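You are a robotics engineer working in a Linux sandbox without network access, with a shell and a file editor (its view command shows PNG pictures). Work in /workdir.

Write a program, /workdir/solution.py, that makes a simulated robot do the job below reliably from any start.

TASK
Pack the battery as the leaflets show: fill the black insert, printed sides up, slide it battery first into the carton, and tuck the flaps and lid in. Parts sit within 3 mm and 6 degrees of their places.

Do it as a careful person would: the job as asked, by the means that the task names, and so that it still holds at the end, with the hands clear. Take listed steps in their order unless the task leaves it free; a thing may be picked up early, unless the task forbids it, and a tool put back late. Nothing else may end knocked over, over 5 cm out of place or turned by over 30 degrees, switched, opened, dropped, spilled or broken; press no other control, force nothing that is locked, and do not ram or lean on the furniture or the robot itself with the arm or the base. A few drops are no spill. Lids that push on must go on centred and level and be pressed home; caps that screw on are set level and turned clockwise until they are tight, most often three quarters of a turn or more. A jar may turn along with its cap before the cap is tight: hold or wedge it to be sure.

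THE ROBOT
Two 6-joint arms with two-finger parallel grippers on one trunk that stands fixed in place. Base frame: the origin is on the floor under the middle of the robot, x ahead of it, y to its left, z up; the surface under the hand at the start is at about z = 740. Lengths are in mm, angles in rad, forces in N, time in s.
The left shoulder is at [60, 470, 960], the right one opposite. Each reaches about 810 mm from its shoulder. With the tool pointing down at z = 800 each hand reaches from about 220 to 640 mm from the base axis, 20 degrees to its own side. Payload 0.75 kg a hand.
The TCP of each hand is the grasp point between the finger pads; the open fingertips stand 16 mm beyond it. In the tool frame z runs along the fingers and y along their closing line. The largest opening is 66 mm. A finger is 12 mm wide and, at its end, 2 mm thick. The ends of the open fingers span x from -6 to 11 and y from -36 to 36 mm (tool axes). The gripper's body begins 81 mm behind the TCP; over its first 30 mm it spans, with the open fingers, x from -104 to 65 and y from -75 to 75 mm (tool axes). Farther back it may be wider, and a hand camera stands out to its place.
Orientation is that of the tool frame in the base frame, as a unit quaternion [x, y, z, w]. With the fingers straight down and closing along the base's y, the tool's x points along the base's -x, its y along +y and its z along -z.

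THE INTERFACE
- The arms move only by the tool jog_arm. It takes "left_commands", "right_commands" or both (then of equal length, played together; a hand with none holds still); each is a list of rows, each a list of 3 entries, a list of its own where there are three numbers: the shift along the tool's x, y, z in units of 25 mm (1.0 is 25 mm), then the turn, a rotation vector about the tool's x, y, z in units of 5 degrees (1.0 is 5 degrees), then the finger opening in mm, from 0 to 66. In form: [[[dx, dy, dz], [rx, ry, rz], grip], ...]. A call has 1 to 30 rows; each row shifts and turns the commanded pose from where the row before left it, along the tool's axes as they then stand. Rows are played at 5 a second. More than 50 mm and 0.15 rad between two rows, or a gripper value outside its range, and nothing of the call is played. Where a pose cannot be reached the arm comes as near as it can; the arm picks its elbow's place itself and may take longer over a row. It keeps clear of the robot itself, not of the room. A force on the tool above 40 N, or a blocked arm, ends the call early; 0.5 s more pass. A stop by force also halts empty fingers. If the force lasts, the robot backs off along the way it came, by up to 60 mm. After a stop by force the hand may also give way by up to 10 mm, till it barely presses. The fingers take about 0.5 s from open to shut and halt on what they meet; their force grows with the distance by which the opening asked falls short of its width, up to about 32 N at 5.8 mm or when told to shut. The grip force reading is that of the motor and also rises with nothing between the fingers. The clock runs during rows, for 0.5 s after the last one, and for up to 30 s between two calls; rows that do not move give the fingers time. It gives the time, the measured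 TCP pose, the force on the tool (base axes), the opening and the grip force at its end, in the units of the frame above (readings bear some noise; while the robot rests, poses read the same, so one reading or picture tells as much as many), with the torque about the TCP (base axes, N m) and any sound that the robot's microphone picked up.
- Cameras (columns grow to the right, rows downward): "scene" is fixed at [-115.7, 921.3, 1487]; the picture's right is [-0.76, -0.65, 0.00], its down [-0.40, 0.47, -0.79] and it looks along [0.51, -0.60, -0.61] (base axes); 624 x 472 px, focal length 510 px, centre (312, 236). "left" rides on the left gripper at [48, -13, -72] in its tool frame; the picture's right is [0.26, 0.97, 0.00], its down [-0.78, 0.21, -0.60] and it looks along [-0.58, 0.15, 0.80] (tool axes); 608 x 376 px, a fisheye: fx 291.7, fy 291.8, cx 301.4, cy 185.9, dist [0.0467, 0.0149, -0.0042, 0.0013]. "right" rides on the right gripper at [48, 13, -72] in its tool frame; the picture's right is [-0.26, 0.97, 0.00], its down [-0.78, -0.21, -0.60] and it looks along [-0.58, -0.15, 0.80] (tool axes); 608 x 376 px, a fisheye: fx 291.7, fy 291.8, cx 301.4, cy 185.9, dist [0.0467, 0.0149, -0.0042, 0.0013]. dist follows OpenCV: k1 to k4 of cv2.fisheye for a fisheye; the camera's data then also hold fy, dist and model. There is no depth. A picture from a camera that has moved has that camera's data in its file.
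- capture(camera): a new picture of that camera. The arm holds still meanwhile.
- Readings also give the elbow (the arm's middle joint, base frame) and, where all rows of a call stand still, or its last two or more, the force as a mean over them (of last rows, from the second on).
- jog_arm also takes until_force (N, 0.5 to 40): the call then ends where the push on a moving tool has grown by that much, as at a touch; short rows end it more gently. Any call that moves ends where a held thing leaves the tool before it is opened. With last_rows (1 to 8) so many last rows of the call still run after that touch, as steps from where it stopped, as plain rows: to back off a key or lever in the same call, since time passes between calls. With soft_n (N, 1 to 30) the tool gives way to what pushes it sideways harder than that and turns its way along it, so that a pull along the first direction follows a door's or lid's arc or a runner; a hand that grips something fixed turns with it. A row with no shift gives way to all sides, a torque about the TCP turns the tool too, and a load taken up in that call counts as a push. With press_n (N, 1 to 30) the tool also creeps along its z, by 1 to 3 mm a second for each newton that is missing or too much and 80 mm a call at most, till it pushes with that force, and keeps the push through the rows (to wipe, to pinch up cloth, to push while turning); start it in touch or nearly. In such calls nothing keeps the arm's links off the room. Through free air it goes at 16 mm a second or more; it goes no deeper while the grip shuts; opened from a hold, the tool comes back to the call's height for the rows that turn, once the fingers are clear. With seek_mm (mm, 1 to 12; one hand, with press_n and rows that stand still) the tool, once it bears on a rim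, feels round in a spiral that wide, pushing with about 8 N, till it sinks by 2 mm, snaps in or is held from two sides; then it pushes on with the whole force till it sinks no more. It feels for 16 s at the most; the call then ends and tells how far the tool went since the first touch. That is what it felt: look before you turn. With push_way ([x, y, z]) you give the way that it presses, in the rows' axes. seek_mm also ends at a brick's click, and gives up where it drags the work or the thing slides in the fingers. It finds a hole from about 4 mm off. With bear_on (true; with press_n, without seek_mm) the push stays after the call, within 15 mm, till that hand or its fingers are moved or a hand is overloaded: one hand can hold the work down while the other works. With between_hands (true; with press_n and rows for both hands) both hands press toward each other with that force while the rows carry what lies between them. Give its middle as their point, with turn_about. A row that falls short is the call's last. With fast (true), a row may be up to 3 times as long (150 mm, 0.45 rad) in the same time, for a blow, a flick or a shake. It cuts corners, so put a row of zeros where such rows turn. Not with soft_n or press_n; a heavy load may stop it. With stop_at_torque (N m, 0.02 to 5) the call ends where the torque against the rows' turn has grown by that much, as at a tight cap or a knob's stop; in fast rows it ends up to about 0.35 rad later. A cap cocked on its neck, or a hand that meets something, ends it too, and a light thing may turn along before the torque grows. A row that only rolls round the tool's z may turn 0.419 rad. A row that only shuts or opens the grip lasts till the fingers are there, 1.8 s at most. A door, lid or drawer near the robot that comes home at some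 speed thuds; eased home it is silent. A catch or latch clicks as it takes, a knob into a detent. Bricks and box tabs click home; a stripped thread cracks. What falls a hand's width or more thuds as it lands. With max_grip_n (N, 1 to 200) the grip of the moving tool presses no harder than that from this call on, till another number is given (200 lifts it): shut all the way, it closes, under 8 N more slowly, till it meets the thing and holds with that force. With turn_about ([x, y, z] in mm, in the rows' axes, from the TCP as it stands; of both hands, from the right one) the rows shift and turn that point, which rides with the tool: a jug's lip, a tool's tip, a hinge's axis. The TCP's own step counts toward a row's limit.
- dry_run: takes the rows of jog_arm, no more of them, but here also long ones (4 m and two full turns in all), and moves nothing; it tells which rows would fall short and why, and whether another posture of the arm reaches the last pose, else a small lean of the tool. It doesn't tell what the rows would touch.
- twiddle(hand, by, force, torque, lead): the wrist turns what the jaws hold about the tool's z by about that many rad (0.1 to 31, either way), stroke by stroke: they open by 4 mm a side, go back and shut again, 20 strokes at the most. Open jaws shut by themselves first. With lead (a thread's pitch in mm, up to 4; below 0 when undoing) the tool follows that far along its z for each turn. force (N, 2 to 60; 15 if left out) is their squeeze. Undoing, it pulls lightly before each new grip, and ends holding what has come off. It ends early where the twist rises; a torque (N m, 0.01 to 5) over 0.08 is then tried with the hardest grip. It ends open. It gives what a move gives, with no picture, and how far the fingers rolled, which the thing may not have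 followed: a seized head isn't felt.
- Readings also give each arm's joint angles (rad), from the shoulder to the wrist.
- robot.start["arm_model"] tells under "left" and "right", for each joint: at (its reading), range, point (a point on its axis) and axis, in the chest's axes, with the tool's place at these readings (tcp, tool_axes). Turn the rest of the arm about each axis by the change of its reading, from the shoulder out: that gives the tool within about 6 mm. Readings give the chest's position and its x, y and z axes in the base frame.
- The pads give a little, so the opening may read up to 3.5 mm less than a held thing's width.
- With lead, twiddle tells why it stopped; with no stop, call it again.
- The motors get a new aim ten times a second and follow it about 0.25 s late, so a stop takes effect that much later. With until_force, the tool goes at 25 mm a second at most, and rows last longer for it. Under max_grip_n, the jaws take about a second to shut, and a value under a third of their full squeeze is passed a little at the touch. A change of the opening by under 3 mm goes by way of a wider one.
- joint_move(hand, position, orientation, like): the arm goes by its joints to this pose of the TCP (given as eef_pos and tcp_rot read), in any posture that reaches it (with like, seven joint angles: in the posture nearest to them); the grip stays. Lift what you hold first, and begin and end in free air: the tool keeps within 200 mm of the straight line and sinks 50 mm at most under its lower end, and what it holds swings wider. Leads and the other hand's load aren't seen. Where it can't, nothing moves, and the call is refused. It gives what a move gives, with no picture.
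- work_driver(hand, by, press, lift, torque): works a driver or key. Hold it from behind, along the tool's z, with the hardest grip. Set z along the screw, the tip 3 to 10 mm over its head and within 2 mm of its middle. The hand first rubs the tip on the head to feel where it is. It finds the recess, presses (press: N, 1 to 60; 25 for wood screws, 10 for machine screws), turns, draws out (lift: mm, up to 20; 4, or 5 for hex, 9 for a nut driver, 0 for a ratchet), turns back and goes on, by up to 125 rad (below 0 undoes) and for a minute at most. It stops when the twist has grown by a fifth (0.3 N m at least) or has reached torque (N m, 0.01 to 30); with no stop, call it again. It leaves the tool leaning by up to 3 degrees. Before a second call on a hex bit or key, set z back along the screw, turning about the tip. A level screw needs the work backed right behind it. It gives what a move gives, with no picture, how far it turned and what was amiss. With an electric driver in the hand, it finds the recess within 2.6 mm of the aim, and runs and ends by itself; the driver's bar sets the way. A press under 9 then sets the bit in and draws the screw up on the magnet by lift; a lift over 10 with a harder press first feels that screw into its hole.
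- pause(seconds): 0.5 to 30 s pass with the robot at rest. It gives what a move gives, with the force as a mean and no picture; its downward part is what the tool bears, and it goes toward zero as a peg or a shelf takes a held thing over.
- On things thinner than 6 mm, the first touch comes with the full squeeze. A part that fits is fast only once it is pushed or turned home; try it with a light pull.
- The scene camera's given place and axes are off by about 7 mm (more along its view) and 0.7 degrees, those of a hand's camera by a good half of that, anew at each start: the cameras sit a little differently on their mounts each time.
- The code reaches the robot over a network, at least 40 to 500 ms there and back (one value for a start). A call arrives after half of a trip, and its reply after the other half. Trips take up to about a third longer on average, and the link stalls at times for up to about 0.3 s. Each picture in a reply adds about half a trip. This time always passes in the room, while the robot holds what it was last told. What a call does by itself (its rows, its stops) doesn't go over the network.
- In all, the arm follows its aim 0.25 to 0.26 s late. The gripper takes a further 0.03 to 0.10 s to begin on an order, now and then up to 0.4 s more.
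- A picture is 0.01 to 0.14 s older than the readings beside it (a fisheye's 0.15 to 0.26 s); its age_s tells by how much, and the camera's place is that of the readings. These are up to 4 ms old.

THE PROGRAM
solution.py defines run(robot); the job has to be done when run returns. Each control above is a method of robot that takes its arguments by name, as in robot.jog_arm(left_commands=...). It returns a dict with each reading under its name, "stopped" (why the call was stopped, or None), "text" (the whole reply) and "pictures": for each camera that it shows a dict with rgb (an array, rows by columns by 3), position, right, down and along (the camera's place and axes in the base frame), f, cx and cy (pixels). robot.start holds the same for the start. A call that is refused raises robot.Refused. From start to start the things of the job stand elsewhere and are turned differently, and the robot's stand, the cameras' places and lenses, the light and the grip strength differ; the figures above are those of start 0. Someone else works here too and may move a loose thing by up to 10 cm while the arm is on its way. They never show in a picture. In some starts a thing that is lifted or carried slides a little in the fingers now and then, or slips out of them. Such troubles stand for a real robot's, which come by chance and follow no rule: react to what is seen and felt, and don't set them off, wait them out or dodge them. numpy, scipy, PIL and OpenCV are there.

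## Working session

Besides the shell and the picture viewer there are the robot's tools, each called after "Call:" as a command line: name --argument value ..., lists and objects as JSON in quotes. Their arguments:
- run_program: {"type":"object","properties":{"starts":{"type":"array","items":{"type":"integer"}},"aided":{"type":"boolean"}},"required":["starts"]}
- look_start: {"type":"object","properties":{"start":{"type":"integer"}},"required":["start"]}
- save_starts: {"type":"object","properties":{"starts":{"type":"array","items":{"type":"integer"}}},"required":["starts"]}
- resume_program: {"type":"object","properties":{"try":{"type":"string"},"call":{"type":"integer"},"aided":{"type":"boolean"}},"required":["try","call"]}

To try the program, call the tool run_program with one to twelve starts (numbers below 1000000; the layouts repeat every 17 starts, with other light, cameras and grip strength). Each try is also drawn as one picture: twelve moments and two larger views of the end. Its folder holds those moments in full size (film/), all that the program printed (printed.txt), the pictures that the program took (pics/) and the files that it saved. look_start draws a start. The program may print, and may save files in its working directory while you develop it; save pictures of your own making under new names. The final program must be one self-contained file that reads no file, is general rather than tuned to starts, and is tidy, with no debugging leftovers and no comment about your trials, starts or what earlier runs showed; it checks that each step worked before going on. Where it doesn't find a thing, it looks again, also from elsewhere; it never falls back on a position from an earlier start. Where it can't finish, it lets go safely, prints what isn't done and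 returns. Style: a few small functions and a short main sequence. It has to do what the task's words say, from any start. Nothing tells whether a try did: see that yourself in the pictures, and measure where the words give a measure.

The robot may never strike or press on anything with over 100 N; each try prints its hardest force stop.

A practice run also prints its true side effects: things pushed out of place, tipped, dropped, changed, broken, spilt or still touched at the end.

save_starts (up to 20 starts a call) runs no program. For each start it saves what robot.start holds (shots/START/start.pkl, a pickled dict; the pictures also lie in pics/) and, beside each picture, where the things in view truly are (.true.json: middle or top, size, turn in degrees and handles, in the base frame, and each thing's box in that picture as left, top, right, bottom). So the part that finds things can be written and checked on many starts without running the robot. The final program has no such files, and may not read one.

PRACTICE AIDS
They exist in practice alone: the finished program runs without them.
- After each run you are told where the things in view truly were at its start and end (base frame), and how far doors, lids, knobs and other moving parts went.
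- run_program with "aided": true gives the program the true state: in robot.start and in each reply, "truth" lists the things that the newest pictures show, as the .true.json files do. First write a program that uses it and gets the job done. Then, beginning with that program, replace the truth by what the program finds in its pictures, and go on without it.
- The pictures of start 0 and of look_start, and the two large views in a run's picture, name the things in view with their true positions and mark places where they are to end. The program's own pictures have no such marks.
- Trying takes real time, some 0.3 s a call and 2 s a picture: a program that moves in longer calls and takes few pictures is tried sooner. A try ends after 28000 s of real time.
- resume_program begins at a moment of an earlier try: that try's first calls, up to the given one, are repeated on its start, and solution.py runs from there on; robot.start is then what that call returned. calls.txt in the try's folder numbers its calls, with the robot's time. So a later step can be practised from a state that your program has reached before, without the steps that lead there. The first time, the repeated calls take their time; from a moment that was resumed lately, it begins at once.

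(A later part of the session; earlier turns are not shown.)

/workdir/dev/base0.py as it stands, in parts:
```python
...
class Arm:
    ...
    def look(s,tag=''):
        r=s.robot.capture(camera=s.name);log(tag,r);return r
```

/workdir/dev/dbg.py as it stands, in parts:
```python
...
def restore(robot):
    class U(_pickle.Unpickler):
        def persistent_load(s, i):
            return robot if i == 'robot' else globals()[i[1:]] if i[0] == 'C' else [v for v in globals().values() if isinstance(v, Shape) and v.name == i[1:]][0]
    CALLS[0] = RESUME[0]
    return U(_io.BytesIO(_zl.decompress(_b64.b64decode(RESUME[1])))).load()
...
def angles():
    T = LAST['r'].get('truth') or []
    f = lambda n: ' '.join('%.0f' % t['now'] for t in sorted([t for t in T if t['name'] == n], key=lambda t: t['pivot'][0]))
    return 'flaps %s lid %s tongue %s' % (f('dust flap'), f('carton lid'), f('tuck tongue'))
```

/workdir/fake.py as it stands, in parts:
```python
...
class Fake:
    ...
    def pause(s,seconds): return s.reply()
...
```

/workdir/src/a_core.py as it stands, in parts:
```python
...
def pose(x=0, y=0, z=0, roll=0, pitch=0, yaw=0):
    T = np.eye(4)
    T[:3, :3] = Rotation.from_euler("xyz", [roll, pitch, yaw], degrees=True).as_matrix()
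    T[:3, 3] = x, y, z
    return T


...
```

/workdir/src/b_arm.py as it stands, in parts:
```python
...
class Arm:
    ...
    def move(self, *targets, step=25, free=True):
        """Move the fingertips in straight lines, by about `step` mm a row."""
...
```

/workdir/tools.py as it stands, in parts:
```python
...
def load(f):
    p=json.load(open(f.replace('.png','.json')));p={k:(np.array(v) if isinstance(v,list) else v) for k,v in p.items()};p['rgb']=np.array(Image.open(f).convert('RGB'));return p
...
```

```bash
cd /workdir; cat src/c_shapes.py src/d_vision.py
```

```text
# ---------------------------------------------------------------- what the things look like

GREENER, BRIGHTER = np.array([-.5, 1, -.5]) / 45, np.ones(3) / 150
MAT, PLATE, WHITE, BLACK = (60, 135, 75), (185, 188, 188), (225, 225, 225), (35, 35, 38)


def edge(a, b, contrast, facing=(0, 0, 1), gap=3):
    """Points along an edge. To its right, the colour grows along `contrast`; it shows toward `facing`."""
    a, b = np.array(a, float), np.array(b, float)
    count = max(2, int(norm(b - a) / gap))
    return np.array([np.r_[a + share * (b - a), (b - a) / norm(b - a), contrast, facing]
                     for share in (np.arange(count) + .5) / count])


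def frame(box, z, contrast, side=0, lean=1, corner=1, gap=3):
    """The four edges of a level rectangle; they show from outside (side 1), inside (-1) or above (0)."""
    x0, x1, y0, y1 = box
    corners = np.array([[x0, y0, z], [x1, y0, z], [x1, y1, z], [x0, y1, z]], float)
    edges = []
    for a, b in zip(corners, np.roll(corners, -1, 0)):
        along = (b - a) / norm(b - a)
        facing = side * np.cross(along, [0, 0, 1]) + [0, 0, lean]
        edges.append(edge(a + corner * along, b - corner * along, contrast, facing, gap))
    return np.vstack(edges)


def outline(box, height, contrast, corner=1, gap=3):
    """A block's silhouette: its far upper and its near lower edges."""
    return np.vstack([frame(box, height, contrast, -1, 0, corner, gap), frame(box, 0, contrast, 1, 0, corner, gap)])


def within(points, box):
    return (points[:, 0] > box[0]) & (points[:, 0] < box[1]) & (points[:, 1] > box[2]) & (points[:, 1] < box[3])


class Shape:
    """A kind of thing: its size, its edges, and a rough drawing of its top to search for."""

    def __init__(self, name, size, edges, drawing):
        self.name, self.size, self.edges, self.drawing = name, np.array(size), np.vstack(edges), drawing
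        self.corners = np.array(list(itertools.product((-.5, .5), (-.5, .5), (0, 1)))) * size


BOOKLET_POCKET, BATTERY_POCKET, SLOT = (20.6, 79.4, -37.7, 37.7), (-84.4, 4, -20.1, 20.1), (-53.6, -26.8, -40.8, 40.8)
RIMS = np.vstack([frame(box, 14, 3 * BRIGHTER, -1, -.2) for box in (BOOKLET_POCKET, BATTERY_POCKET, SLOT)])
INSERT = Shape("insert", (187, 100, 14),
               [outline((-93.5, 93.5, -50, 50), 14, GREENER, 8),
                RIMS[~within(RIMS, BATTERY_POCKET) & ~within(RIMS, SLOT)]],
               [((-106, 106, -62, 62), MAT), ((-93.5, 93.5, -50, 50), (60, 60, 62))])
REST = Shape("parts rest", (290, 110, 4), [frame((-145, 145, -55, 55), 4, -BRIGHTER, corner=3, gap=6)],
             [((-160, 160, -70, 70), MAT), ((-145, 145, -55, 55), PLATE)])
BARS = [(-21.3, 10.7, -9.9, -2.6), (-21.3, 10.7, 2.6, 9.9)]
STRIP = Shape("strip pack", (48, 26, 2),
              [outline((-23.8, 23.8, -12.9, 12.9), 2, GREENER, gap=2), edge((12.7, -12, 2), (12.7, 12, 2), BRIGHTER / 2, gap=2)]
              + [frame(bar, 2, -BRIGHTER / 2, gap=2) for bar in BARS],
              [((-24, 24, -13, 13), (90, 50, 160)), ((12.7, 24, -13, 13), (225, 165, 205))] + [(bar, WHITE) for bar in BARS])
TITLE = (-19.1, 18.6, 22.8, 31.3)
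BOOKLET = Shape("booklet", (56, 72, 3), [frame((-28, 28, -36, 36), 3, -2 * BRIGHTER, gap=2), frame(TITLE, 3, BRIGHTER, gap=2)],
                [((-28, 28, -36, 36), WHITE), (TITLE, (100, 100, 100)), ((-23.5, 20, -28, 19), (190, 190, 190))])
RATING, CONTACTS = (-38.4, -.2, 6.3, 14.4), (30, 34, -14.7, -7.7)
CELL, BOARD = outline((-42.5, 45, -18.2, 18.2), 4.6, BRIGHTER, gap=2), outline((0, 42.5, -17.8, 17.8), 3.4, BRIGHTER, gap=2)
BATTERY = Shape("battery", (86, 37, 4.6),
                [CELL[CELL[:, 0] < 27], BOARD[BOARD[:, 0] > 29], frame(RATING, 4.6, -BRIGHTER, gap=1.5),
                 frame(CONTACTS, 4.3, -BRIGHTER, corner=.5, gap=1)],
                [((-49, 49, -24, 24), PLATE), ((-43, 43, -18.5, 18.5), BLACK), (RATING, (110, 130, 150)),
                 ((30.5, 43, -15, -7.5), (150, 110, 60))])
BARCODE, BAND, TOP = (0, 48, 72, 92.2), (-54.5, 54.5, -99, -85.2), frame((-54.5, 54.5, -99, 99), 20, [0, .01, 0], -1, 0, 3)
CARTON = Shape("carton", (109, 198, 20),
               [TOP[TOP[:, 1] > -83], frame(BARCODE, 20, -BRIGHTER, gap=1.5), frame(BAND, 20, [-.007, 0, .007], corner=8)],
               [((-70, 70, -115, 140), MAT), ((-54.5, 54.5, -99, 99), (65, 68, 75)), ((-52, 52, 102, 128), WHITE),
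                (BAND, (200, 130, 45)), (BARCODE, (170, 170, 170))])


def finger_edges(width):
    """The edges of the fingers that stand out against the table, in the hand's frame."""
    edges = []
    for side in (1, -1):
        tip, heel, back, knuckle, root = (np.array(
            [[-4.8, 0, -.5], [4.8, 0, .3], [-4.8, 1.54, -.75], [-14.2, 21.6, 46], [24.8, 5.45, 56]])
            + [0, width / 2, 0]) * [1, side, 1]
        for a, b, first, last in ((tip, heel, .1, .9), (back, knuckle, .6, .03), (heel, root, .03, .8)):
            edges.append(edge(a + first * (b - a), a + last * (b - a), side * np.array([0, .02, 0]), gap=1.6))
    return np.vstack(edges)


def finger_hulls(width):
    points = np.array([[-5, 0, -1], [5, 0, 0], [-5, 1.6, -1], [-14.2, 21.6, 46], [24.8, 5.4, 56], [-14, 5, 46],
                       [-16, 45, 41], [-21, 45, 56], [-21, 5, 56], [28, 6, 86], [3, 45, 86]]) + [0, width / 2, 0]
    return [part * [1, side, 1] for side in (1, -1) for part in (points[:6], points[3:])]


# ---------------------------------------------------------------- seeing

class View:
    """A picture of a hand's camera, with the parts that the fingers hide."""

    def __init__(self, arm, picture):
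        self.arm, self.lens = arm, picture
        self.rgb = cv2.GaussianBlur(picture["rgb"].astype(np.float32), (0, 0), .7)
        self.light = cv2.GaussianBlur(picture["rgb"].astype(np.float32) ** 2.2, (0, 0), .7)
        self.clear = np.zeros(self.rgb.shape[:2], np.uint8)
        self.clear[4:-4, 4:-4] = 1

    @property
    def pose(self):
        return self.arm.pose @ self.arm.camera

    def pixels(self, T, points):
        """Where points show that are given in a frame T, which is given in the camera's."""
        points, lens = apply(T, points), self.lens
        out = np.hypot(points[..., 0], points[..., 1]) + 1e-9
        angle = np.arctan2(out, points[..., 2])
        bent = angle * np.polyval([*lens["dist"][::-1], 1], angle**2)
        return points[..., :2] * (bent / out)[..., None] * [lens["f"], lens["fy"]] + [lens["cx"], lens["cy"]]

    def hide(self, T, corners):
        points = np.array([a + share * (b - a) for a in corners for b in corners for share in (0, .25, .5)])
        hull = cv2.convexHull(self.pixels(T, points).astype(np.int32))
        cv2.fillConvexPoly(self.clear, hull, 0)
        cv2.polylines(self.clear, [hull], True, 0, 7)

    def sample(self, image, pixels):
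        pixels = pixels.astype(np.float32)
        return cv2.remap(image, pixels[..., 0], pixels[..., 1], cv2.INTER_LINEAR)

    def feel_edges(self, T, edges, radius):
        """Search across each edge point: gives its pixel, its normal, the way to the edge, and whether it shows."""
        points, along, contrast, facing = np.split(edges, 4, axis=1)
        at = self.pixels(T, points)
        normal = (self.pixels(T, points + .1 * along) - at)[:, ::-1] * [-1, 1]
        normal /= norm(normal, axis=1, keepdims=True)
        steps = np.arange(-radius - 1, radius + 1.1, .5)
        line = at[:, None] + steps[:, None] * normal[:, None]
        clear = self.sample(self.clear, line)
        slope, fine = (np.gradient((self.sample(image, line) * contrast[:, None]).sum(2), .5, axis=1) * clear
                       for image in (self.rgb, self.light))
        best = (np.minimum(slope, .3 + .1 * slope) * (1 - .4 * (steps / radius)**2)).argmax(1)
        way, peak = steps[best], slope[np.arange(len(at)), best]
        for _ in range(3):
            weight = fine.clip(0)**2 * np.exp(-(steps - way[:, None])**2 / 3) + 1e-9
            way = weight @ steps / weight.sum(1)
        shows = (((inv(T)[:3, 3] - points) * facing).sum(1) > 0) & (clear[:, len(steps) // 2] > 0)
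        return at, normal, np.where(peak > .06, way, 99), shows

    def align(self, T, edges, doubt, radius):
        """Fit a pose to the edges: gives the motion to it, how well that is known, and the edges met and shown."""
        twist = np.zeros(6)
        for radius in [*np.geomspace(radius, 2, 6).round(), 2]:
            at, normal, way, shows = self.feel_edges(T @ motion(twist), edges, radius)
            slopes = np.array([((self.pixels(T @ motion(twist + step), edges[:, :3]) - at) * normal).sum(1) * 100
                               for step in np.eye(6) / 100]).T
            step = np.zeros(6)
            for spread in np.geomspace(radius / 2, max(radius / 6, .6), 6):
                weight = shows / (1 + ((way - slopes @ step) / spread)**2)**2 / max(1, spread)**2
                known = slopes.T @ (slopes * weight[:, None])
                step = np.linalg.solve(known + inv(doubt), slopes.T @ (weight * way) - inv(doubt) @ twist)
            twist += step
        return twist, known, (shows & (abs(way - slopes @ step) < 1)).sum(), shows.sum()

    def from_above(self, level, reach, scale):
        """The picture as it lies on the plane of a pose, and where it is clear."""
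        steps = np.arange(-reach, reach + 1, scale)
        grid = np.dstack([*np.meshgrid(steps, steps), np.zeros((len(steps), len(steps)))])
        pixels = self.pixels(inv(self.pose) @ level, grid)
        return self.sample(self.rgb, pixels), self.sample(self.clear, pixels) > 0

    def candidates(self, shape, around, reach, count=4):
        """The poses within reach of a place at which the picture looks most like the shape's drawing."""
        scale = max(shape.size) / 40
        half = int(max(np.hypot(box[1], box[3]) for box, _ in shape.drawing) / scale) + 2
        span = (half + int(reach / scale)) * scale
        level = pose(*around[:3, 3] + [0, 0, shape.size[2]])
        image, clear = self.from_above(level, span, scale)
        steps = np.arange(-half, half + 1) * scale
        grid = np.dstack([*np.meshgrid(steps, steps), np.zeros((len(steps), len(steps)))]).reshape(-1, 3)
        yaws = np.arange(0, 360, 5)
        scores = np.array([likeness(image, clear, shape, apply(pose(yaw=-yaw), grid)) for yaw in yaws])
        found = []
        for _ in range(count):
            turn, row, column = np.unravel_index(scores.argmax(), scores.shape)
            if scores[turn, row, column] > .5:
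                found.append(level @ pose((column + half) * scale - span, (row + half) * scale - span,
                                          -shape.size[2], yaw=yaws[turn]))
            scores[abs((yaws - yaws[turn] + 180) % 360 - 180) < 60, max(row - 8, 0):row + 9, max(column - 8, 0):column + 9] = 0
        return found


def likeness(image, clear, shape, grid):
    """The correlation of a shape's drawing with an image at each place, over the image's clear parts."""
    drawing = np.zeros((len(grid), 4), np.float32)
    for box, colour in shape.drawing:
        drawing[within(grid, box)] = *colour, 1
    drawing = drawing.reshape(int(len(grid)**.5), -1, 4)
    paint, inside, clear = drawing[..., :3], drawing[..., 3], clear.astype(np.float32)

    def total(a, b):
        return cv2.matchTemplate(a, b, cv2.TM_CCORR).astype(float)

    image = (image - 100) * clear[..., None]
    paint = (paint - 100) * inside[..., None]
    count = 3 * total(clear, inside) + 1
    seen, drawn = total(image.sum(2), inside), total(clear, paint.sum(2))
    spread = ((total((image**2).sum(2), inside) - seen**2 / count).clip(0) + 50 * count) * (
        (total(clear, (paint**2).sum(2)) - drawn**2 / count).clip(0) + 50 * count)
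    return (total(image, paint) - seen * drawn / count) / np.sqrt(spread) * np.sqrt(count.clip(0) / (3 * inside.sum()))


class Thing:
    """A thing of the job. While a hand carries it, `pose` is its pose in that hand."""

    def __init__(self, shape, place):
        self.shape, self.pose = shape, place

    def correct(self, change):
        self.pose = self.pose @ motion(change)


class Belief:
    """A Kalman filter over the arms' joint offsets and the poses of the things that lie still."""
    LOOSE = np.diag([15, 15, .5, .15, .15, 8]) ** 2

    def __init__(self, arms):
        """At first the hands may be turned by some degrees from their readings, but shifted by little."""
        self.members, self.doubt = [], np.zeros((0, 0))
        for arm in arms:
            usual = shoulder(arm.side) @ pose(420, 0, -150)
            shift = jacobian(arm.side, joints(arm.side, usual), usual @ TCP)[:3]
            self.forget(arm, inv(np.eye(6) / .05**2 + shift.T @ shift / 5**2))

    def rows(self, member):
        return np.eye(len(self.doubt))[6 * self.members.index(member):][:6]

    def forget(self, member, doubt=LOOSE):
        if member not in self.members:
            self.members.append(member)
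            self.doubt = np.pad(self.doubt, (0, 6))
        rows = self.rows(member)
        others = np.eye(len(self.doubt)) - rows.T @ rows
        self.doubt = others @ self.doubt @ others + rows.T @ doubt @ rows

    def age(self, arm):
        """The offsets hold less well the farther the arm has gone since its last picture."""
        rows = self.rows(arm)
        self.doubt += rows.T @ rows * (.0007**2 + .0001**2 * arm.travel)
        arm.travel = 0

    def link(self, arm, thing):
        """How the thing's pose, as the arm's camera sees it, hangs on the filter's state."""
        return self.rows(thing) - jacobian(arm.side, arm.q + arm.offsets, thing.pose) @ self.rows(arm)

    def fit(self, view, shape, place, radius):
        slopes = jacobian(view.arm.side, view.arm.q + view.arm.offsets, place) @ self.rows(view.arm)
        T = inv(view.pose) @ place
        return view.align(T, shape.edges, slopes @ self.doubt @ slopes.T + self.LOOSE, 2 + radius * 290 / norm(T[:3, 3]))

    def take_in(self, view, thing, twist, known):
        """Correct the arm and the things by a fit; a thing far from where it was expected has moved."""
        for moved in (False, True):
            link = self.link(view.arm, thing)
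            noise = inv(known + 1e-4 * np.eye(6)) + np.diag([.1, .1, .15, .08, .08, .05])**2
            weight = inv(link @ self.doubt @ link.T + noise)
            if moved or twist @ weight @ twist < 25:
                break
            self.forget(thing)
        gain = self.doubt @ link.T @ weight
        self.doubt = self.doubt - gain @ link @ self.doubt
        for member, change in zip(self.members, (gain @ twist).reshape(-1, 6)):
            member.correct(change)
```

```bash
cd /workdir; cat src/e_cell.py dev/dbg.py build.py; ls dev; cat dev/x3.py; cat show.py off.py
```

```text
# ---------------------------------------------------------------- finding things

TABLE, PEDESTALS, FIXTURE = 740, 760.5, 770.5       # the heights at which things lie


class Cell:
    """The two arms and what is known of the things around them."""

    def __init__(self, robot):
        self.robot = robot
        self.left, self.right = Arm(robot, "left"), Arm(robot, "right")
        self.belief = Belief([self.left, self.right])

    def look(self, arm):
        """Take a picture; open, empty fingers in it also tell where the camera sits on the hand."""
        view = View(arm, self.robot.capture(camera=arm.side)["pictures"][arm.side])
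        unsure = arm.camera_doubt[2, 2] ** .5
        if arm.load is None and arm.width > 30 and unsure > .12:
            twist, known, met, shown = view.align(inv(arm.camera), finger_edges(arm.width), arm.camera_doubt, 2 + 6 * unsure)
            if met > .7 * shown:
                arm.camera, arm.camera_doubt = inv(motion(twist)) @ arm.camera, inv(inv(arm.camera_doubt) + known)
        for hull in finger_hulls(arm.width):
            view.hide(inv(arm.camera), hull)
        self.belief.age(arm)
        return view

    def track(self, view, thing, radius=5):
        """Correct a thing's pose from a picture; tells whether the thing shows near where it was."""
        twist, known, met, shown = self.belief.fit(view, thing.shape, thing.pose, radius)
        if met < 45 or met < .7 * shown:
            return False
        self.belief.take_in(view, thing, twist, known)
        return True

    def detect(self, view, shape, around, reach):
        """The poses, best first, at which a shape shows within reach of a place."""
        found = []
        for place in view.candidates(shape, around, reach):
            twist, _, met, shown = self.belief.fit(view, shape, place, max(shape.size) / 14)
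            if met > .75 * shown and met > .35 * len(shape.edges):
                found.append((met * met / shown, place @ motion(twist * [1, 1, 0, 0, 0, 1])))
        return [place for _, place in sorted(found, key=lambda entry: -entry[0])]

    def adopt(self, view, thing, place):
        thing.pose = place
        self.belief.forget(thing)
        for radius in (12, 4):
            self.track(view, thing, radius)
        return thing

    def survey(self):
        """Look over the table until the carton, the insert and the parts rest are found."""
        found = {}
        for x, y in ((390, 430), (480, 220), (320, 200), (300, -30), (450, 0), (300, 400), (470, 480), (380, 110)):
            self.left.move(pose(x, y, 960, pitch=32, yaw=90))
            view = self.look(self.left)
            for shape, level in ((CARTON, FIXTURE), (INSERT, TABLE), (REST, TABLE)):
                if shape in found:
                    self.track(view, found[shape], 10)
                    continue
                for place in self.detect(view, shape, pose(x, y, level), 260)[:1]:
                    found[shape] = self.adopt(view, Thing(shape, place), place)
            if len(found) == 3:
                return found[CARTON], found[INSERT], found[REST]
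        raise Trouble("the carton, the insert or the parts rest was not found")




# ================= development hooks
import pickle as _pickle, time as _time
np.set_printoptions(precision=2, suppress=True, linewidth=200)
LOG = []
def log(tag, **k): LOG.append((tag, k))
def dump(): _pickle.dump(LOG, open('log.pkl', 'wb'))
_follow = Arm.follow
def _f(self, path, *a, **k):
    q0 = self.q; trim = self.trim.copy()
    try: _follow(self, path, *a, **k)
    finally: log('follow', side=self.side, q0=q0, path=np.array(path)[-3:], n=len(path), aim=self.aim, q=self.q, trim=trim, free=(a[0] if a else k.get('free', True)), load=self.load is not None, call=CALLS[0])
Arm.follow = _f
CALLS = [0]; TRUTH = {}; LAST = {}
class Spy:
    def __init__(s, robot):
        s.r = robot; s.start = robot.start; s.Refused = robot.Refused; s.take(robot.start)
    def take(s, r):
        seen = {}
        for t in r.get('truth') or []: seen.setdefault(t['name'], []).append(t)
        TRUTH.update(seen); LAST['r'] = r
    def __getattr__(s, name):
        def call(**k):
            CALLS[0] += 1
            r = getattr(s.r, name)(**k); s.take(r)
            if name != 'capture':
                extra = [l for l in r['text'].split('\n') if 'reach' in l or not any(l.startswith(w) for w in ('time', 'left', 'right', 'chest'))]
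                if extra or r['stopped']: print('  #%d' % CALLS[0], name, r['stopped'], extra)
                log('call', name=name, call=CALLS[0], text=r['text'])
            return r
        return call
def snap(arm, tag=''):
    r = arm.robot.capture(camera=arm.side)
    log('pic', what=tag, side=arm.side, picture=r['pictures'][arm.side], q=arm.q, width=arm.width, truth=r.get('truth'), call=CALLS[0], offsets=arm.offsets)


import base64 as _b64, zlib as _zl, io as _io
RESUME = None
class _P(_pickle.Pickler):
    def persistent_id(s, o):
        if isinstance(o, Spy): return 'robot'
        if isinstance(o, Shape): return 'S' + o.name
        if isinstance(o, type) and o.__name__ in ('Cell', 'Arm', 'Thing', 'Belief', 'Job'): return 'C' + o.__name__
def checkpoint(tag, *state):
    f = _io.BytesIO(); _P(f).dump(state); log('check', name=tag, call=CALLS[0], blob=_b64.b64encode(_zl.compress(f.getvalue())).decode()); print('checkpoint', tag, CALLS[0])
def restore(robot):
    class U(_pickle.Unpickler):
        def persistent_load(s, i):
            return robot if i == 'robot' else globals()[i[1:]] if i[0] == 'C' else [v for v in globals().values() if isinstance(v, Shape) and v.name == i[1:]][0]
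    CALLS[0] = RESUME[0]
    return U(_io.BytesIO(_zl.decompress(_b64.b64decode(RESUME[1])))).load()
def guarded(f):
    def run(robot):
        try: f(Spy(robot))
        finally: dump()
    return run
_look = Cell.look
def _l(self, arm, *a, **k):
    v = _look(self, arm, *a, **k)
    log('pic', what=TAG[0], side=arm.side, picture=v.lens, q=arm.q, width=arm.width, truth=LAST['r'].get('truth'), call=CALLS[0], offsets=arm.offsets, camera=arm.camera, hand=arm.pose)
    return v
Cell.look = _l; TAG = ['']
def angles():
    T = LAST['r'].get('truth') or []
    f = lambda n: ' '.join('%.0f' % t['now'] for t in sorted([t for t in T if t['name'] == n], key=lambda t: t['pivot'][0]))
    return 'flaps %s lid %s tongue %s' % (f('dust flap'), f('carton lid'), f('tuck tongue'))
# build.py main.py [run checkpoint]  -> solution.py with hooks;  build.py final -> clean program
import sys,glob,pickle
s=''.join(open(f).read() for f in sorted(glob.glob('src/*.py')))
if sys.argv[1]!='final':
    s+=open('dev/dbg.py').read()
    if len(sys.argv)>2:
        c=[r for t,r in pickle.load(open('runs/%s/log.pkl'%sys.argv[2],'rb')) if t=='check' and r['name']==sys.argv[3]][-1]
        s+='RESUME = (%d, "%s")\n'%(c['call'],c['blob']);print('resume at call',c['call'])
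    s+=open('dev/'+sys.argv[1]).read()
open('solution.py','w').write(s.rstrip()+'\n');compile(s,'solution.py','exec')
base0.py
base1.py
dbg.py
e1.py
e2.py
e3.py
e4.py
edge0.py
kin.py
x1.py
x2.py
x3.py
@guarded
def run(robot):
    c, carton = restore(robot)
    L = c.left; M = carton.pose @ pose(0, 99, 0, yaw=180)
    def say(t, T=np.eye(4)): print(t, (inv(M) @ L.pose @ inv(T))[:3, 3], angles(), LAST['r'].get('left_wrist_force'))
    H = pose(roll=45) @ pose(0, 20, 0); c.look(L)
    for y, z in ((-42, -8), (-26, -7), (-25, 0), (-23, 7), (-19, 13), (-14, 17), (-25, 19), (-14, 17), (-11, 17), (-25, 19), (-11, 17), (-9, 17), (-25, 19), (-9, 17), (-7, 16), (-25, 19), (-7, 16), (-4, 16), (-25, 16),
                 (-26, 0), (-18, 3), (-13, 7), (-9, 10), (-6, 11), (-4, 12), (-2, 12), (0, 12), (2, 12), (-20, 14)):
        L.move(M @ pose(0, y, z) @ H, step=4, free=y < -40); say('lid', H)
    c.look(L); robot.pause(seconds=10); say('later', H)
    L.move(M @ pose(0, -15, 45, pitch=25, yaw=-90)); c.look(L)
# show.py run idx,idx,... cols scale [x0 y0 x1 y1]
from tools import *
import sys
P=[r for t,r in pickle.load(open('runs/%s/log.pkl'%sys.argv[1],'rb')) if t=='pic']
a=sys.argv[2];I=[i for i,r in enumerate(P) if r['what']==a] if not a[-1].isdigit() else [int(i) for i in a.split(',')]
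box=[int(v) for v in sys.argv[5:9]] or [0,0,608,376];ims=[]
for i in I:
    x0,y0,x1,y1=box;im=cv2.resize((255*(P[i]['picture']['rgb'][y0:y1,x0:x1]/255.)**.8).astype(np.uint8),None,fx=float(sys.argv[4]),fy=float(sys.argv[4]),interpolation=cv2.INTER_CUBIC)
    cv2.putText(im,'%d #%d %s'%(i%len(P),P[i]['call'],P[i]['what']),(3,14),0,.5,(255,255,0));ims.append(im)
save(tile(ims,int(sys.argv[3])));print(len(P),'pictures')
# offline helpers
from tools import pickle,save,tile,zoom,plot
import glob
for f in('a_core','b_arm','c_shapes','d_vision'): exec(open('src/%s.py'%f).read())
np.set_printoptions(precision=2,suppress=True,linewidth=200)
class Rb: start=pickle.load(open('/workdir/shots/0/start.pkl','rb'))
def pics(run): return [r for t,r in pickle.load(open('runs/%s/log.pkl'%run,'rb')) if t=='pic']
def mount(arm,view):
    T=inv(arm.camera);tw,known,met,shown=view.align(T,finger_edges(arm.width),arm.camera_doubt,min(24,2+8*arm.camera_doubt[0,0]**.5))
    if met>.5*shown: arm.camera=inv(T@motion(tw));arm.camera_doubt=inv(inv(arm.camera_doubt)+known)
    return tw,met,shown
def mkview(arm,r,cal=False):
    if hasattr(arm,'last'): arm.travel+=norm(between(links(arm.side,arm.last)[-1],links(arm.side,r['q'])[-1])*[1,1,1,3,3,3])
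    arm.last=arm.q=r['q'];arm.width=r['width'];v=View(arm,r['picture'])
    if cal: v.cal=mount(arm,v)
    for h in finger_hulls(arm.width): v.hide(inv(arm.camera),h)
    return v
NAMES={'insert':'pocket insert','parts rest':'parts rest','strip pack':'adhesive strip pack','booklet':'warranty booklet','battery':'replacement battery','carton':'open battery carton'}
def truths(P):
    T={}
    for r in P:
        for t in r['truth'] or []:
            if 'yaw' in t and not any(norm(u[:2,3]-t['centre'][:2])<3 for u in T.get(t['name'],[])): T.setdefault(t['name'],[]).append(pose(*t['centre'][:2],740 if t['name']=='parts rest' else t['foot_top_z'][0],yaw=t['yaw']))
    return T
def draw(view,T,edges,im=None,s=2):
    if im is None: im=cv2.resize(view.lens['rgb'],None,fx=s,fy=s,interpolation=cv2.INTER_CUBIC)
    at,n,way,shows=view.feel_edges(T,edges,2)
    for a,w in zip(at[shows],way[shows]): cv2.circle(im,tuple(((a+.5)*s*8-4).astype(int)),10,(0,255,255) if abs(w)<1 else (255,0,0),-1,cv2.LINE_AA,3)
    return im
exec(open('src/e_cell.py').read())
class Replay(Rb):
    def capture(s,camera): return {'pictures':{camera:s.r['picture']}}
def relook(cell,r):
    arm=getattr(cell,r['side']);cell.robot.r=r
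    if hasattr(arm,'last'): arm.travel+=norm(between(links(arm.side,arm.last)[-1],links(arm.side,r['q'])[-1])*[1,1,1,3,3,3])
    arm.last=arm.q=r['q'];arm.width=r['width'];return cell.look(arm)
```

View /workdir/start0/pics/000_scene.png

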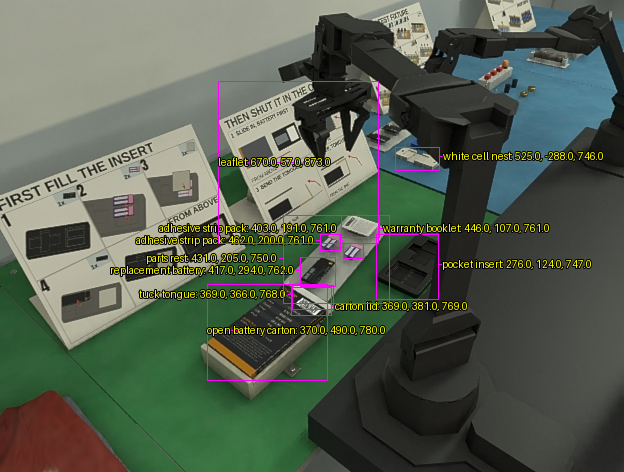

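```bash
cd /workdir; ls runs runs/*; cat runs/011_start5/printed.txt | tail -40; cat dev/x2.py; cat tools.py fake.py; cat start0/pics/000_scene.true.json 2>/dev/null | head -c 300; python3 - <<'E'
import json
for t in json.load(open('shots/5/pics/000_scene.true.json')) if isinstance(json.load(open('shots/5/pics/000_scene.true.json')),list) else json.load(open('shots/5/pics/000_scene.true.json')).values(): print(t)
E
```

```text
runs:
002_start12
003_start12
004_start1
004_start12
004_start14
005_start11
005_start28
006_start10
006_start5
007_start0
007_start16
007_start5
008_start0
008_start16
009_start0
009_start16
009_start5
010_start5
011_start5

runs/002_start12:
pics

runs/003_start12:
calls.txt
film.png
log.pkl
printed.txt
solution.py

runs/004_start1:
calls.txt
film.png
log.pkl
printed.txt
solution.py

runs/004_start12:
calls.txt
film.png
log.pkl
printed.txt
solution.py

runs/004_start14:
calls.txt
film.png
log.pkl
printed.txt
solution.py

runs/005_start11:
calls.txt
film.png
log.pkl
printed.txt
solution.py

runs/005_start28:
calls.txt
film.png
log.pkl
printed.txt
solution.py

runs/006_start10:
calls.txt
film.png
log.pkl
printed.txt
solution.py

runs/006_start5:
calls.txt
film.png
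log.pkl
printed.txt
solution.py

runs/007_start0:
calls.txt
film.png
printed.txt
solution.py

runs/007_start16:
calls.txt
film.png
printed.txt
solution.py

runs/007_start5:
calls.txt
film.png
printed.txt
solution.py

runs/008_start0:
calls.txt
film.png
log.pkl
printed.txt
solution.py

runs/008_start16:
calls.txt
film.png
log.pkl
printed.txt
solution.py

runs/009_start0:
calls.txt
film.png
log.pkl
printed.txt
solution.py

runs/009_start16:
calls.txt
film.png
log.pkl
printed.txt
solution.py

runs/009_start5:
calls.txt
film.png
log.pkl
printed.txt
solution.py

runs/010_start5:
calls.txt
film.png
log.pkl
printed.txt
solution.py

runs/011_start5:
calls.txt
film.png
log.pkl
printed.txt
solution.py
lid [  0.63 -42.93  -7.75] flaps 37 43 lid 100 tongue 80 [-2.2, 3.3, 3.7]
lid [ -0.8  -25.97  -8.53] flaps 38 43 lid 100 tongue 80 [7.6, -8.9, -5.5]
lid [  0.29 -25.78  -0.59] flaps 38 43 lid 89 tongue 73 [6.5, -7.2, -5.5]
lid [ -0.63 -23.86   6.73] flaps 38 43 lid 74 tongue 73 [7.4, -7.3, -6.8]
lid [ -0.97 -19.81  12.7 ] flaps 38 43 lid 63 tongue 61 [8.3, -7.7, -6.1]
lid [ -0.96 -15.37  16.23] flaps 38 42 lid 63 tongue 21 [8.1, -7.9, -6.5]
lid [ -1.49 -23.79  18.7 ] flaps 38 42 lid 80 tongue 20 [-7.8, 7.2, 2.7]
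lid [ -0.68 -13.95  17.18] flaps 38 42 lid 80 tongue 20 [8.3, -7.2, -5.2]
lid [ -1.02 -11.49  16.92] flaps 38 42 lid 80 tongue 20 [8.8, -7.8, -4.4]
lid [ -0.22 -24.24  18.27] flaps 38 42 lid 80 tongue 20 [-8.0, 7.5, 2.5]
lid [ -0.15 -11.01  16.1 ] flaps 38 42 lid 80 tongue -5 [9.0, -8.6, -5.2]
lid [ 0.39 -9.7  15.89] flaps 38 42 lid 80 tongue -5 [7.8, -7.0, -4.7]
lid [ -0.82 -25.66  18.01] flaps 38 42 lid 81 tongue -5 [-7.6, 8.5, 2.5]
lid [ 0.01 -9.83 17.33] flaps 38 41 lid 80 tongue -14 [7.5, -6.6, -5.7]
lid [ 0.36 -7.3  15.95] flaps 38 41 lid 80 tongue -14 [7.7, -7.2, -4.5]
lid [  0.52 -24.9   18.7 ] flaps 38 41 lid 80 tongue -14 [-8.1, 7.2, 2.9]
lid [ 0.68 -6.96 15.71] flaps 38 41 lid 80 tongue -14 [8.1, -7.5, -5.1]
lid [ 0.4  -4.85 16.24] flaps 38 41 lid 80 tongue -14 [8.1, -7.6, -4.3]
lid [ -0.2  -24.02  15.21] flaps 38 42 lid 83 tongue -14 [-7.0, 7.6, 2.9]
lid [  0.14 -24.55   0.22] flaps 38 42 lid 83 tongue -14 [-7.3, 6.5, 3.8]
lid [ -0.55 -17.94   2.31] flaps 38 42 lid 83 tongue -14 [8.9, -8.1, -5.1]
  #68 jog_arm None ['heard: thud']
lid [ -0.97 -15.72   6.26] flaps 29 29 lid 75 tongue -25 [7.4, -8.6, -5.7]
lid [ -1.18 -13.27  10.38] flaps 15 15 lid 58 tongue -25 [7.9, -9.2, -4.3]
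lid [ -0.8  -12.29  11.9 ] flaps 12 12 lid 52 tongue -25 [7.2, -8.6, -4.0]
lid [-1.31 -8.96 13.3 ] flaps 3 3 lid 40 tongue -25 [6.6, -9.5, -3.1]
  #72 jog_arm None ['heard: thud, thud']
lid [ 0.38 -7.61 14.39] flaps -0 -0 lid 35 tongue -24 [5.8, -8.9, -2.1]
lid [ 0.13 -6.99 14.63] flaps -0 -0 lid 32 tongue -23 [6.8, -9.3, 3.5]
lid [ 0.14 -6.54 15.58] flaps -0 -0 lid 28 tongue -22 [-2.7, -3.0, 6.6]
  #75 jog_arm None ['heard: thud']
lid [ -0.27 -19.9   14.05] flaps 25 25 lid 62 tongue -19 [-8.3, 6.7, 1.9]
later [ -0.27 -19.9   14.05] flaps 25 25 lid 62 tongue -19 [-5.0, 4.3, 2.2]
@guarded
def run(robot):
    if RESUME: c, carton = restore(robot)
    else:
        c = Cell(robot); c.right.jump(pose(330, -430, 990)); c.left.jump(pose(390, 430, 960, pitch=32, yaw=90))
        carton, insert, rest = c.survey()
        for T in (pose(0, 40, 110, pitch=25, yaw=90), pose(-10, 10, 90, pitch=10), pose(0, 0, 90, pitch=30, yaw=-90), pose(0, -15, 45, pitch=25, yaw=-90)):
            c.left.move(carton.pose @ pose(0, 99, 0, yaw=180) @ T); print(c.track(c.look(c.left), carton), end=' ')
        print(np.degrees(c.left.offsets), carton.pose[:3, 3]); checkpoint('carton', c, carton)
    L = c.left; M = carton.pose @ pose(0, 99, 0, yaw=180)
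    def say(t, T=np.eye(4)): print(t, (inv(M) @ L.pose @ inv(T))[:3, 3], angles(), LAST['r'].get('left_wrist_force'))
    H = pose(pitch=20, yaw=-90) @ pose(4.8, 0, 0)
    L.fingers(0)
    for s, hold in ((1, 0), (-1, 8)):
        L.move(M @ pose(s * 68, -9, 35) @ H); print(c.track(c.look(L), carton)); M = carton.pose @ pose(0, 99, 0, yaw=180)
        for x, y, z in ((68, -9, 8), (58, -9, 8), (50, -8, 8), (44, -5, 8), (43, 0, 8), (43, 2, 8)):
            L.move(M @ pose(s * x, y, z) @ H, step=5, free=x > 60); say('flap', H)
        c.look(L); say('held', H)
        if hold: robot.pause(seconds=hold)
        L.move(M @ pose(s * 38, -20, 10) @ H, step=5); say('off', H)
        L.move(M @ pose(s * 10, -20, 45) @ H); c.look(L); say('off', H); robot.pause(seconds=10); say('later', H)
    L.fingers(40); H = pose(roll=45) @ pose(0, 20, 0)
    L.move(M @ pose(0, -42, 35) @ H); print(c.track(c.look(L), carton)); M = carton.pose @ pose(0, 99, 0, yaw=180)
    checkpoint('flaps', c, carton)
    for y, z in ((-42, -8), (-26, -7), (-25, 0), (-23, 7), (-19, 13), (-14, 17), (-9, 18), (-4, 16)):
        L.move(M @ pose(0, y, z) @ H, step=4, free=y < -40); say('lid', H)
        if y in (-42, -19, -4): c.look(L)
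    L.move(M @ pose(0, -30, 16) @ H, step=4); say('off', H); c.look(L); robot.pause(seconds=10); say('later', H)
import numpy as np, cv2, pickle, json
from PIL import Image
from scipy.spatial.transform import Rotation as Rot
np.set_printoptions(precision=2,suppress=True,linewidth=200)
def rz(d): return Rot.from_euler('z',d,degrees=True).as_matrix()
def rx(d): return Rot.from_euler('x',d,degrees=True).as_matrix()
def ry(d): return Rot.from_euler('y',d,degrees=True).as_matrix()
def load(f):
    p=json.load(open(f.replace('.png','.json')));p={k:(np.array(v) if isinstance(v,list) else v) for k,v in p.items()};p['rgb']=np.array(Image.open(f).convert('RGB'));return p
def camR(p): 
    u,_,vt=np.linalg.svd(np.array([p['right'],p['down'],p['along']]).T);return u@vt
def projc(p,X):
    X=np.asarray(X,float)
    if 'dist' not in p: return np.stack([p['cx']+p['f']*X[...,0]/X[...,2],p['cy']+p['f']*X[...,1]/X[...,2]],-1)
    r=np.hypot(X[...,0],X[...,1])+1e-9;t=np.arctan2(r,X[...,2]);k=p['dist'];td=t*(1+k[0]*t**2+k[1]*t**4+k[2]*t**6+k[3]*t**8)
    return np.stack([p['cx']+p['f']*td*X[...,0]/r,p['cy']+p['fy']*td*X[...,1]/r],-1)
def proj(p,X): return projc(p,(np.asarray(X,float)-p['position'])@camR(p))
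def rayc(p,uv):
    uv=np.asarray(uv,float);x=(uv[...,0]-p['cx'])/p['f'];y=(uv[...,1]-p['cy'])/p.get('fy',p['f'])
    if 'dist' not in p:
        d=np.stack([x,y,np.ones_like(x)],-1);return d/np.linalg.norm(d,axis=-1,keepdims=True)
    td=np.hypot(x,y)+1e-12;t=td.copy();k=p['dist']
    for _ in range(12): t=td/(1+k[0]*t**2+k[1]*t**4+k[2]*t**6+k[3]*t**8)
    return np.stack([np.sin(t)*x/td,np.sin(t)*y/td,np.cos(t)],-1)
def onplane(p,uv,z):
    d=rayc(p,uv)@camR(p).T;return p['position']+d*((z-p['position'][2])/d[...,2])[...,None]
def zoom(im,box,s,gamma=1,grid=0):
    x0,y0,x1,y1=box;c=im[y0:y1,x0:x1]
    c=(255*(c/255.)**gamma).astype(np.uint8)
    c=cv2.resize(c,None,fx=s,fy=s,interpolation=cv2.INTER_CUBIC)
    if grid:
        for x in range(-(-x0//grid)*grid,x1,grid):
            X=int((x-x0+.5)*s);cv2.line(c,(X,0),(X,8),(255,255,0));cv2.putText(c,str(x),(X+2,18),0,.4,(255,255,0))
        for y in range(-(-y0//grid)*grid,y1,grid):
            Y=int((y-y0+.5)*s);cv2.line(c,(0,Y),(8,Y),(255,255,0));cv2.putText(c,str(y),(10,Y+4),0,.4,(255,255,0))
    return c
def save(im,f='v/a.png'): Image.fromarray(im).save(f)
def plot(series,w=300,h=240,title=''):
    im=np.full((h,w,3),255,np.uint8);al=np.vstack([np.c_[x,y] for x,y in series]);lo=al.min(0);hi=al.max(0);sp=np.maximum(hi-lo,1e-9)
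    cols=[(220,0,0),(0,150,0),(0,0,220),(200,120,0),(150,0,150),(0,150,150)]
    f=lambda P:np.c_[25+(P[:,0]-lo[0])/sp[0]*(w-35),h-18-(P[:,1]-lo[1])/sp[1]*(h-36)].astype(np.int32)
    o=f(np.zeros((1,2)))[0];cv2.line(im,(0,int(o[1])),(w,int(o[1])),(200,200,200));cv2.line(im,(int(o[0]),0),(int(o[0]),h),(200,200,200))
    for k,(x,y) in enumerate(series):
        cv2.polylines(im,[f(np.c_[x,y])],False,cols[k%6],1,cv2.LINE_AA)
    cv2.putText(im,'%s x %.0f..%.0f y %.1f..%.1f'%(title,lo[0],hi[0],lo[1],hi[1]),(2,12),0,.42,(0,0,0))
    return im
def tile(ims,cols):
    h=max(i.shape[0] for i in ims);w=max(i.shape[1] for i in ims);M=np.zeros((h*-(-len(ims)//cols),w*cols,3),np.uint8)
    for k,i in enumerate(ims): M[k//cols*h:k//cols*h+i.shape[0],k%cols*w:k%cols*w+i.shape[1]]=i
    return M
# kinematic stand-in for quick checks of aided scripts
import sys,pickle,json,glob,numpy as np
src=open('solution.py').read();G={};exec(src,G);globals().update({k:G[k] for k in('links','joints','TCP','motion','SIDE','Rotation','between')})
class Fake:
    class Refused(Exception): pass
    def __init__(s,n):
        s.start=pickle.load(open('shots/%d/start.pkl'%n,'rb'));T=[]
        for f in glob.glob('shots/%d/pics/*.true.json'%n):
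            for t in json.load(open(f))['things']:
                if t['centre'] not in [u['centre'] for u in T]: T.append(t)
        s.T=T;s.start['truth']=T;s.tool={h:links(h,G['Arm'](s,h).q)[-1]@TCP for h in SIDE};s.w={h:66 for h in SIDE};s.t=0
    def reply(s):
        r={'stopped':None,'text':'time','truth':s.T,'pictures':s.start['pictures']}
        for h,k in SIDE.items():
            q=joints(h,s.tool[h]@np.linalg.inv(TCP));q=q-G['sag_and_friction'](h,q)[0];q=(q+[0,0,np.pi/2,0,0,0])*[-k,1,1,-k,1,-k];r[h+'_joint angles']=np.insert(q,2,0);r[h+'_gripper_width']=s.w[h]
            r[h+'_grasp_force']=0;r[h+'_wrist_force']=[0,0,0]
        return r
    def joint_move(s,hand,position,orientation):
        T=np.eye(4);T[:3,:3]=Rotation.from_quat(orientation).as_matrix();T[:3,3]=position;s.tool[hand]=T;return s.reply()
    def capture(s,camera): return s.reply()
    def pause(s,seconds): return s.reply()
    def jog_arm(s,**k):
        for h in SIDE:
            for a,b,g in k.get(h+'_commands',[]):
                assert np.linalg.norm(a)<=2 and np.linalg.norm(b)*5<=8.59 and 0<=g<=66,(a,b,g)
                s.tool[h]=s.tool[h]@motion(np.r_[np.array(a)*25,np.array(b)*5]);s.w[h]=g;s.t+=.2
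                H=s.tool[h]@np.linalg.inv(TCP);q=joints(h,H);assert np.linalg.norm(between(links(h,q)[-1],H))<.1 and q[4]<2.199 and abs(q[5])<3.054 and q[1]<1.22,q
        s.t+=.6;return s.reply()
G['dump']=lambda:None
for n in sys.argv[1:]:
    f=Fake(int(n));G['CALLS'][0]=0;G['run'](f);print('start',n,'time',round(f.t),'calls',G['CALLS'])
0.0
[{'name': 'pocket insert', 'centre': [331.0, 127.0, 747.0], 'size': [187.0, 100.0, 14.0], 'yaw': -102.0, 'tilt': 0, 'foot_top_z': [740.0, 754.0], 'box': [205, 300, 333, 415]}, {'name': 'replacement battery', 'centre': [490.0, 247.0, 762.0], 'size': [86.0, 37.0, 5.0], 'yaw': -91.0, 'tilt': 0, 'foot_top_z': [760.0, 765.0], 'box': [245, 236, 297, 270]}, {'name': 'warranty booklet', 'centre': [486.0, 57.0, 761.0], 'size': [56.0, 72.0, 3.0], 'yaw': -91.0, 'tilt': 0, 'foot_top_z': [760.0, 763.0], 'box': [340, 306, 380, 327]}, {'name': 'adhesive strip pack', 'centre': [458.0, 148.0, 761.0], 'size': [48.0, 26.0, 2.0], 'yaw': -91.0, 'tilt': 0, 'foot_top_z': [760.0, 762.0]}, {'name': 'adhesive strip pack', 'centre': [518.0, 146.0, 761.0], 'size': [48.0, 26.0, 2.0], 'yaw': -91.0, 'tilt': 0, 'foot_top_z': [760.0, 762.0], 'box': [318, 259, 338, 270]}, {'name': 'open battery carton', 'centre': [420.0, 440.0, 780.0], 'size': [109.0, 198.0, 20.0], 'yaw': 180.0, 'tilt': 0, 'foot_top_z': [770.0, 790.0], 'box': [96, 182, 223, 268]}, {'name': 'dust flap', 'centre': [364.0, 332.0, 781.0], 'handles': [[363.0, 326.0, 781.0]], 'moves': 'turns', 'axis': [0.0, 0.0, -1.0], 'pivot': [366.0, 341.0, 781.0], 'now': 105.0, 'shut_open': [0.0, 150.0]}, {'name': 'dust flap', 'centre': [476.0, 332.0, 781.0], 'handles': [[477.0, 326.0, 781.0]], 'moves': 'turns', 'axis': [0.0, 0.0, 1.0], 'pivot': [474.0, 341.0, 781.0], 'now': 105.0, 'shut_open': [0.0, 150.0], 'box': [222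, 225, 231, 232]}, {'name': 'carton lid', 'centre': [420.0, 331.0, 769.0], 'handles': [[420.0, 323.0, 768.0]], 'moves': 'turns', 'axis': [1.0, 0.0, 0.0], 'pivot': [420.0, 339.0, 771.0], 'now': 100.0, 'shut_open': [0.0, 175.0], 'box': [179, 231, 231, 273]}, {'name': 'tuck tongue', 'centre': [420.0, 316.0, 768.0], 'handles': [[420.0, 311.0, 768.0]], 'moves': 'turns', 'axis': [1.0, 0.0, 0.0], 'pivot': [420.0, 323.0, 768.0], 'now': 80.0, 'shut_open': [-20.0, 90.0], 'box': [188, 238, 234, 275]}, {'name': 'parts rest', 'centre': [488.0, 157.0, 750.0], 'size': [290.0, 110.0, 20.0], 'yaw': -91.0, 'tilt': 0, 'foot_top_z': [740.0, 760.0], 'box': [227, 230, 393, 348]}, {'name': 'leaflet', 'centre': [728.0, 488.0, 873.0], 'size': [420.0, 193.0, 265.0], 'yaw': -88.0, 'tilt': 0, 'foot_top_z': [740.0, 1005.0], 'box': [147, 0, 359, 209]}]
```

```bash
cd /workdir; cat > dev/x4.py <<'E'
@guarded
def run(robot):
    c, carton = restore(robot)
    L = c.left; M = carton.pose @ pose(0, 99, 0, yaw=180)
    def say(t, T=np.eye(4)): print(t, (inv(M) @ L.pose @ inv(T))[1:3, 3], angles(), LAST['r'].get('left_wrist_force')[1:])
    H = pose(roll=45) @ pose(0, 20, 0); c.look(L)
    L.move(M @ pose(0, -42, -8) @ H)
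    L.move(*[M @ pose(0, y, z) @ H for y, z in ((-26, -7), (-25, 0), (-23, 7), (-19, 13))], step=4, free=False)
    for y, z in ((-14, 15), (-11, 13), (-9, 11), (-26, 14), (-26, -5), (-14, -4), (-13, 1), (-11.5, 5), (-9.5, 7.5), (-7.5, 9), (-5, 10), (-2, 10), (1, 10), (4, 10), (7, 10), (-20, 10)):
        L.move(M @ pose(0, y, z) @ H, step=4, free=False); say('lid', H)
    c.look(L); robot.pause(seconds=10); say('later', H)
    L.move(M @ pose(0, -15, 45, pitch=25, yaw=-90)); c.look(L)
E
python3 build.py x4.py 010_start5 flaps
```

```text
resume at call 45
```

Call:
resume_program --try "runs/010_start5" --call 45 --aided true

```text
start 5: the program ran to its end; ended at 143 s after 23 calls; force stops 0; side effects: none; picture: runs/012_start5/film.png
truly, at the start (base frame, mm): pocket insert middle [331.0, 127.0, 747.0], turned -102.0 degrees; replacement battery middle [490.0, 247.0, 762.0], turned -91.0 degrees; warranty booklet middle [486.0, 57.0, 761.0], turned -91.0 degrees; adhesive strip pack middle [458.0, 148.0, 761.0], turned -91.0 degrees; adhesive strip pack middle [518.0, 146.0, 761.0], turned -91.0 degrees; open battery carton middle [420.0, 440.0, 780.0], turned 180.0 degrees; dust flap middle [364.0, 332.0, 781.0], turned to 105.0 degrees (shut 0.0, open 150.0); dust flap middle [476.0, 332.0, 781.0], turned to 105.0 degrees (shut 0.0, open 150.0); carton lid middle [420.0, 331.0, 769.0], turned to 100.0 degrees (shut 0.0, open 175.0); tuck tongue middle [420.0, 316.0, 768.0], turned to 80.0 degrees (shut -20.0, open 90.0); parts rest middle [488.0, 157.0, 750.0], turned -91.0 degrees; leaflet middle [728.0, 488.0, 873.0], turned -88.0 degrees
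truly, at the end (base frame, mm): pocket insert middle [331.0, 127.0, 747.0], turned -102.0 degrees; replacement battery middle [490.0, 247.0, 762.0], turned -91.0 degrees; warranty booklet middle [486.0, 57.0, 761.0], turned -91.0 degrees; adhesive strip pack middle [458.0, 148.0, 761.0], turned -91.0 degrees; adhesive strip pack middle [518.0, 146.0, 761.0], turned -91.0 degrees; open battery carton middle [420.0, 440.0, 780.0], turned 180.0 degrees; tuck tongue middle [420.0, 340.0, 787.0], turned to -19.3 degrees (shut -20.0, open 90.0); carton lid middle [420.0, 336.0, 779.0], turned to 22.8 degrees (shut 0.0, open 175.0); parts rest middle [488.0, 157.0, 750.0], turned -91.0 degrees; leaflet middle [728.0, 488.0, 873.0], turned -88.0 degrees; blue cell nest middle [575.0, -423.0, 746.0], turned -90.0 degrees; yellow cell nest middle [575.0, -508.0, 746.0], turned -90.0 degrees; white cell nest middle [575.0, -338.0, 746.0], turned -90.0 degrees; leaflet middle [740.0, 30.0, 873.0], turned -88.0 degrees
truly, parts that move: dust flap turns from 0 (shut) to 150 (open) degrees: 105 at the start, -0 to 105 on the way, 9.9 at the end; dust flap turns from 0 (shut) to 150 (open) degrees: 105 at the start, -0 to 105 on the way, 9.9 at the end; carton lid turns from 0 (shut) to 175 (open) degrees: 100 at the start, -0 to 100.2 on the way, 22.8 at the end; tuck tongue turns from -20 (shut) to 90 (open) degrees: 80 at the start, -25 to 80 on the way, -19.3 at the end; dust flap turns from 0 (shut) to 150 (open) degrees: 56.3 at the start, 11.5 to 56.3 on the way, 11.5 at the end; dust flap turns from 0 (shut) to 150 (open) degrees: 105 at the start, 105 to 105 on the way, 105 at the end; dust flap turns from 0 (shut) to 150 (open) degrees: 47.9 at the start, 0.5 to 47.9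 on the way, 5.4 at the end; dust flap turns from 0 (shut) to 150 (open) degrees: 42.3 at the start, 42.3 to 42.3 on the way, 42.3 at the end
lid [-15.1   14.18] flaps 38 42 lid 63 tongue 19 [-8.7, -4.7]
lid [-11.49  12.98] flaps 36 36 lid 67 tongue -10 [-8.0, -5.1]
  #51 jog_arm None ['heard: thud']
lid [-10.92  12.13] flaps 24 24 lid 70 tongue -25 [-2.7, 3.6]
lid [-25.2   13.91] flaps 35 35 lid 81 tongue -25 [8.7, 2.5]
lid [-25.34  -4.29] flaps 35 35 lid 81 tongue -25 [6.1, 4.1]
lid [-14.99  -4.06] flaps 35 35 lid 81 tongue -25 [-7.5, -6.0]
lid [-14.66   0.93] flaps 25 25 lid 71 tongue -25 [-5.8, -5.6]
lid [-12.24   4.48] flaps 14 14 lid 56 tongue -25 [-6.5, -7.0]
lid [-10.33   6.83] flaps 9 9 lid 47 tongue -25 [-6.2, -5.2]
lid [-8.66  8.22] flaps 4 4 lid 39 tongue -24 [-6.9, -6.5]
  #59 jog_arm None ['heard: thud, thud, thud']
lid [-5.73 10.13] flaps 0 0 lid 22 tongue -20 [-8.0, -5.7]
lid [-3.6   9.54] flaps 5 5 lid 11 tongue -19 [-5.4, -5.0]
  #61 jog_arm None ['heard: thud']
lid [-1.81  9.82] flaps 2 2 lid -0 tongue -19 [-7.2, -5.9]
lid [-1.38  9.49] flaps 2 2 lid -0 tongue -19 [-9.1, -5.2]
lid [-1.49 11.07] flaps 2 2 lid -0 tongue -19 [-10.5, -5.5]
lid [-20.59  10.5 ] flaps 10 10 lid 23 tongue -19 [6.8, 2.1]
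later [-20.59  10.5 ] flaps 10 10 lid 23 tongue -19 [4.0, 2.0]
```

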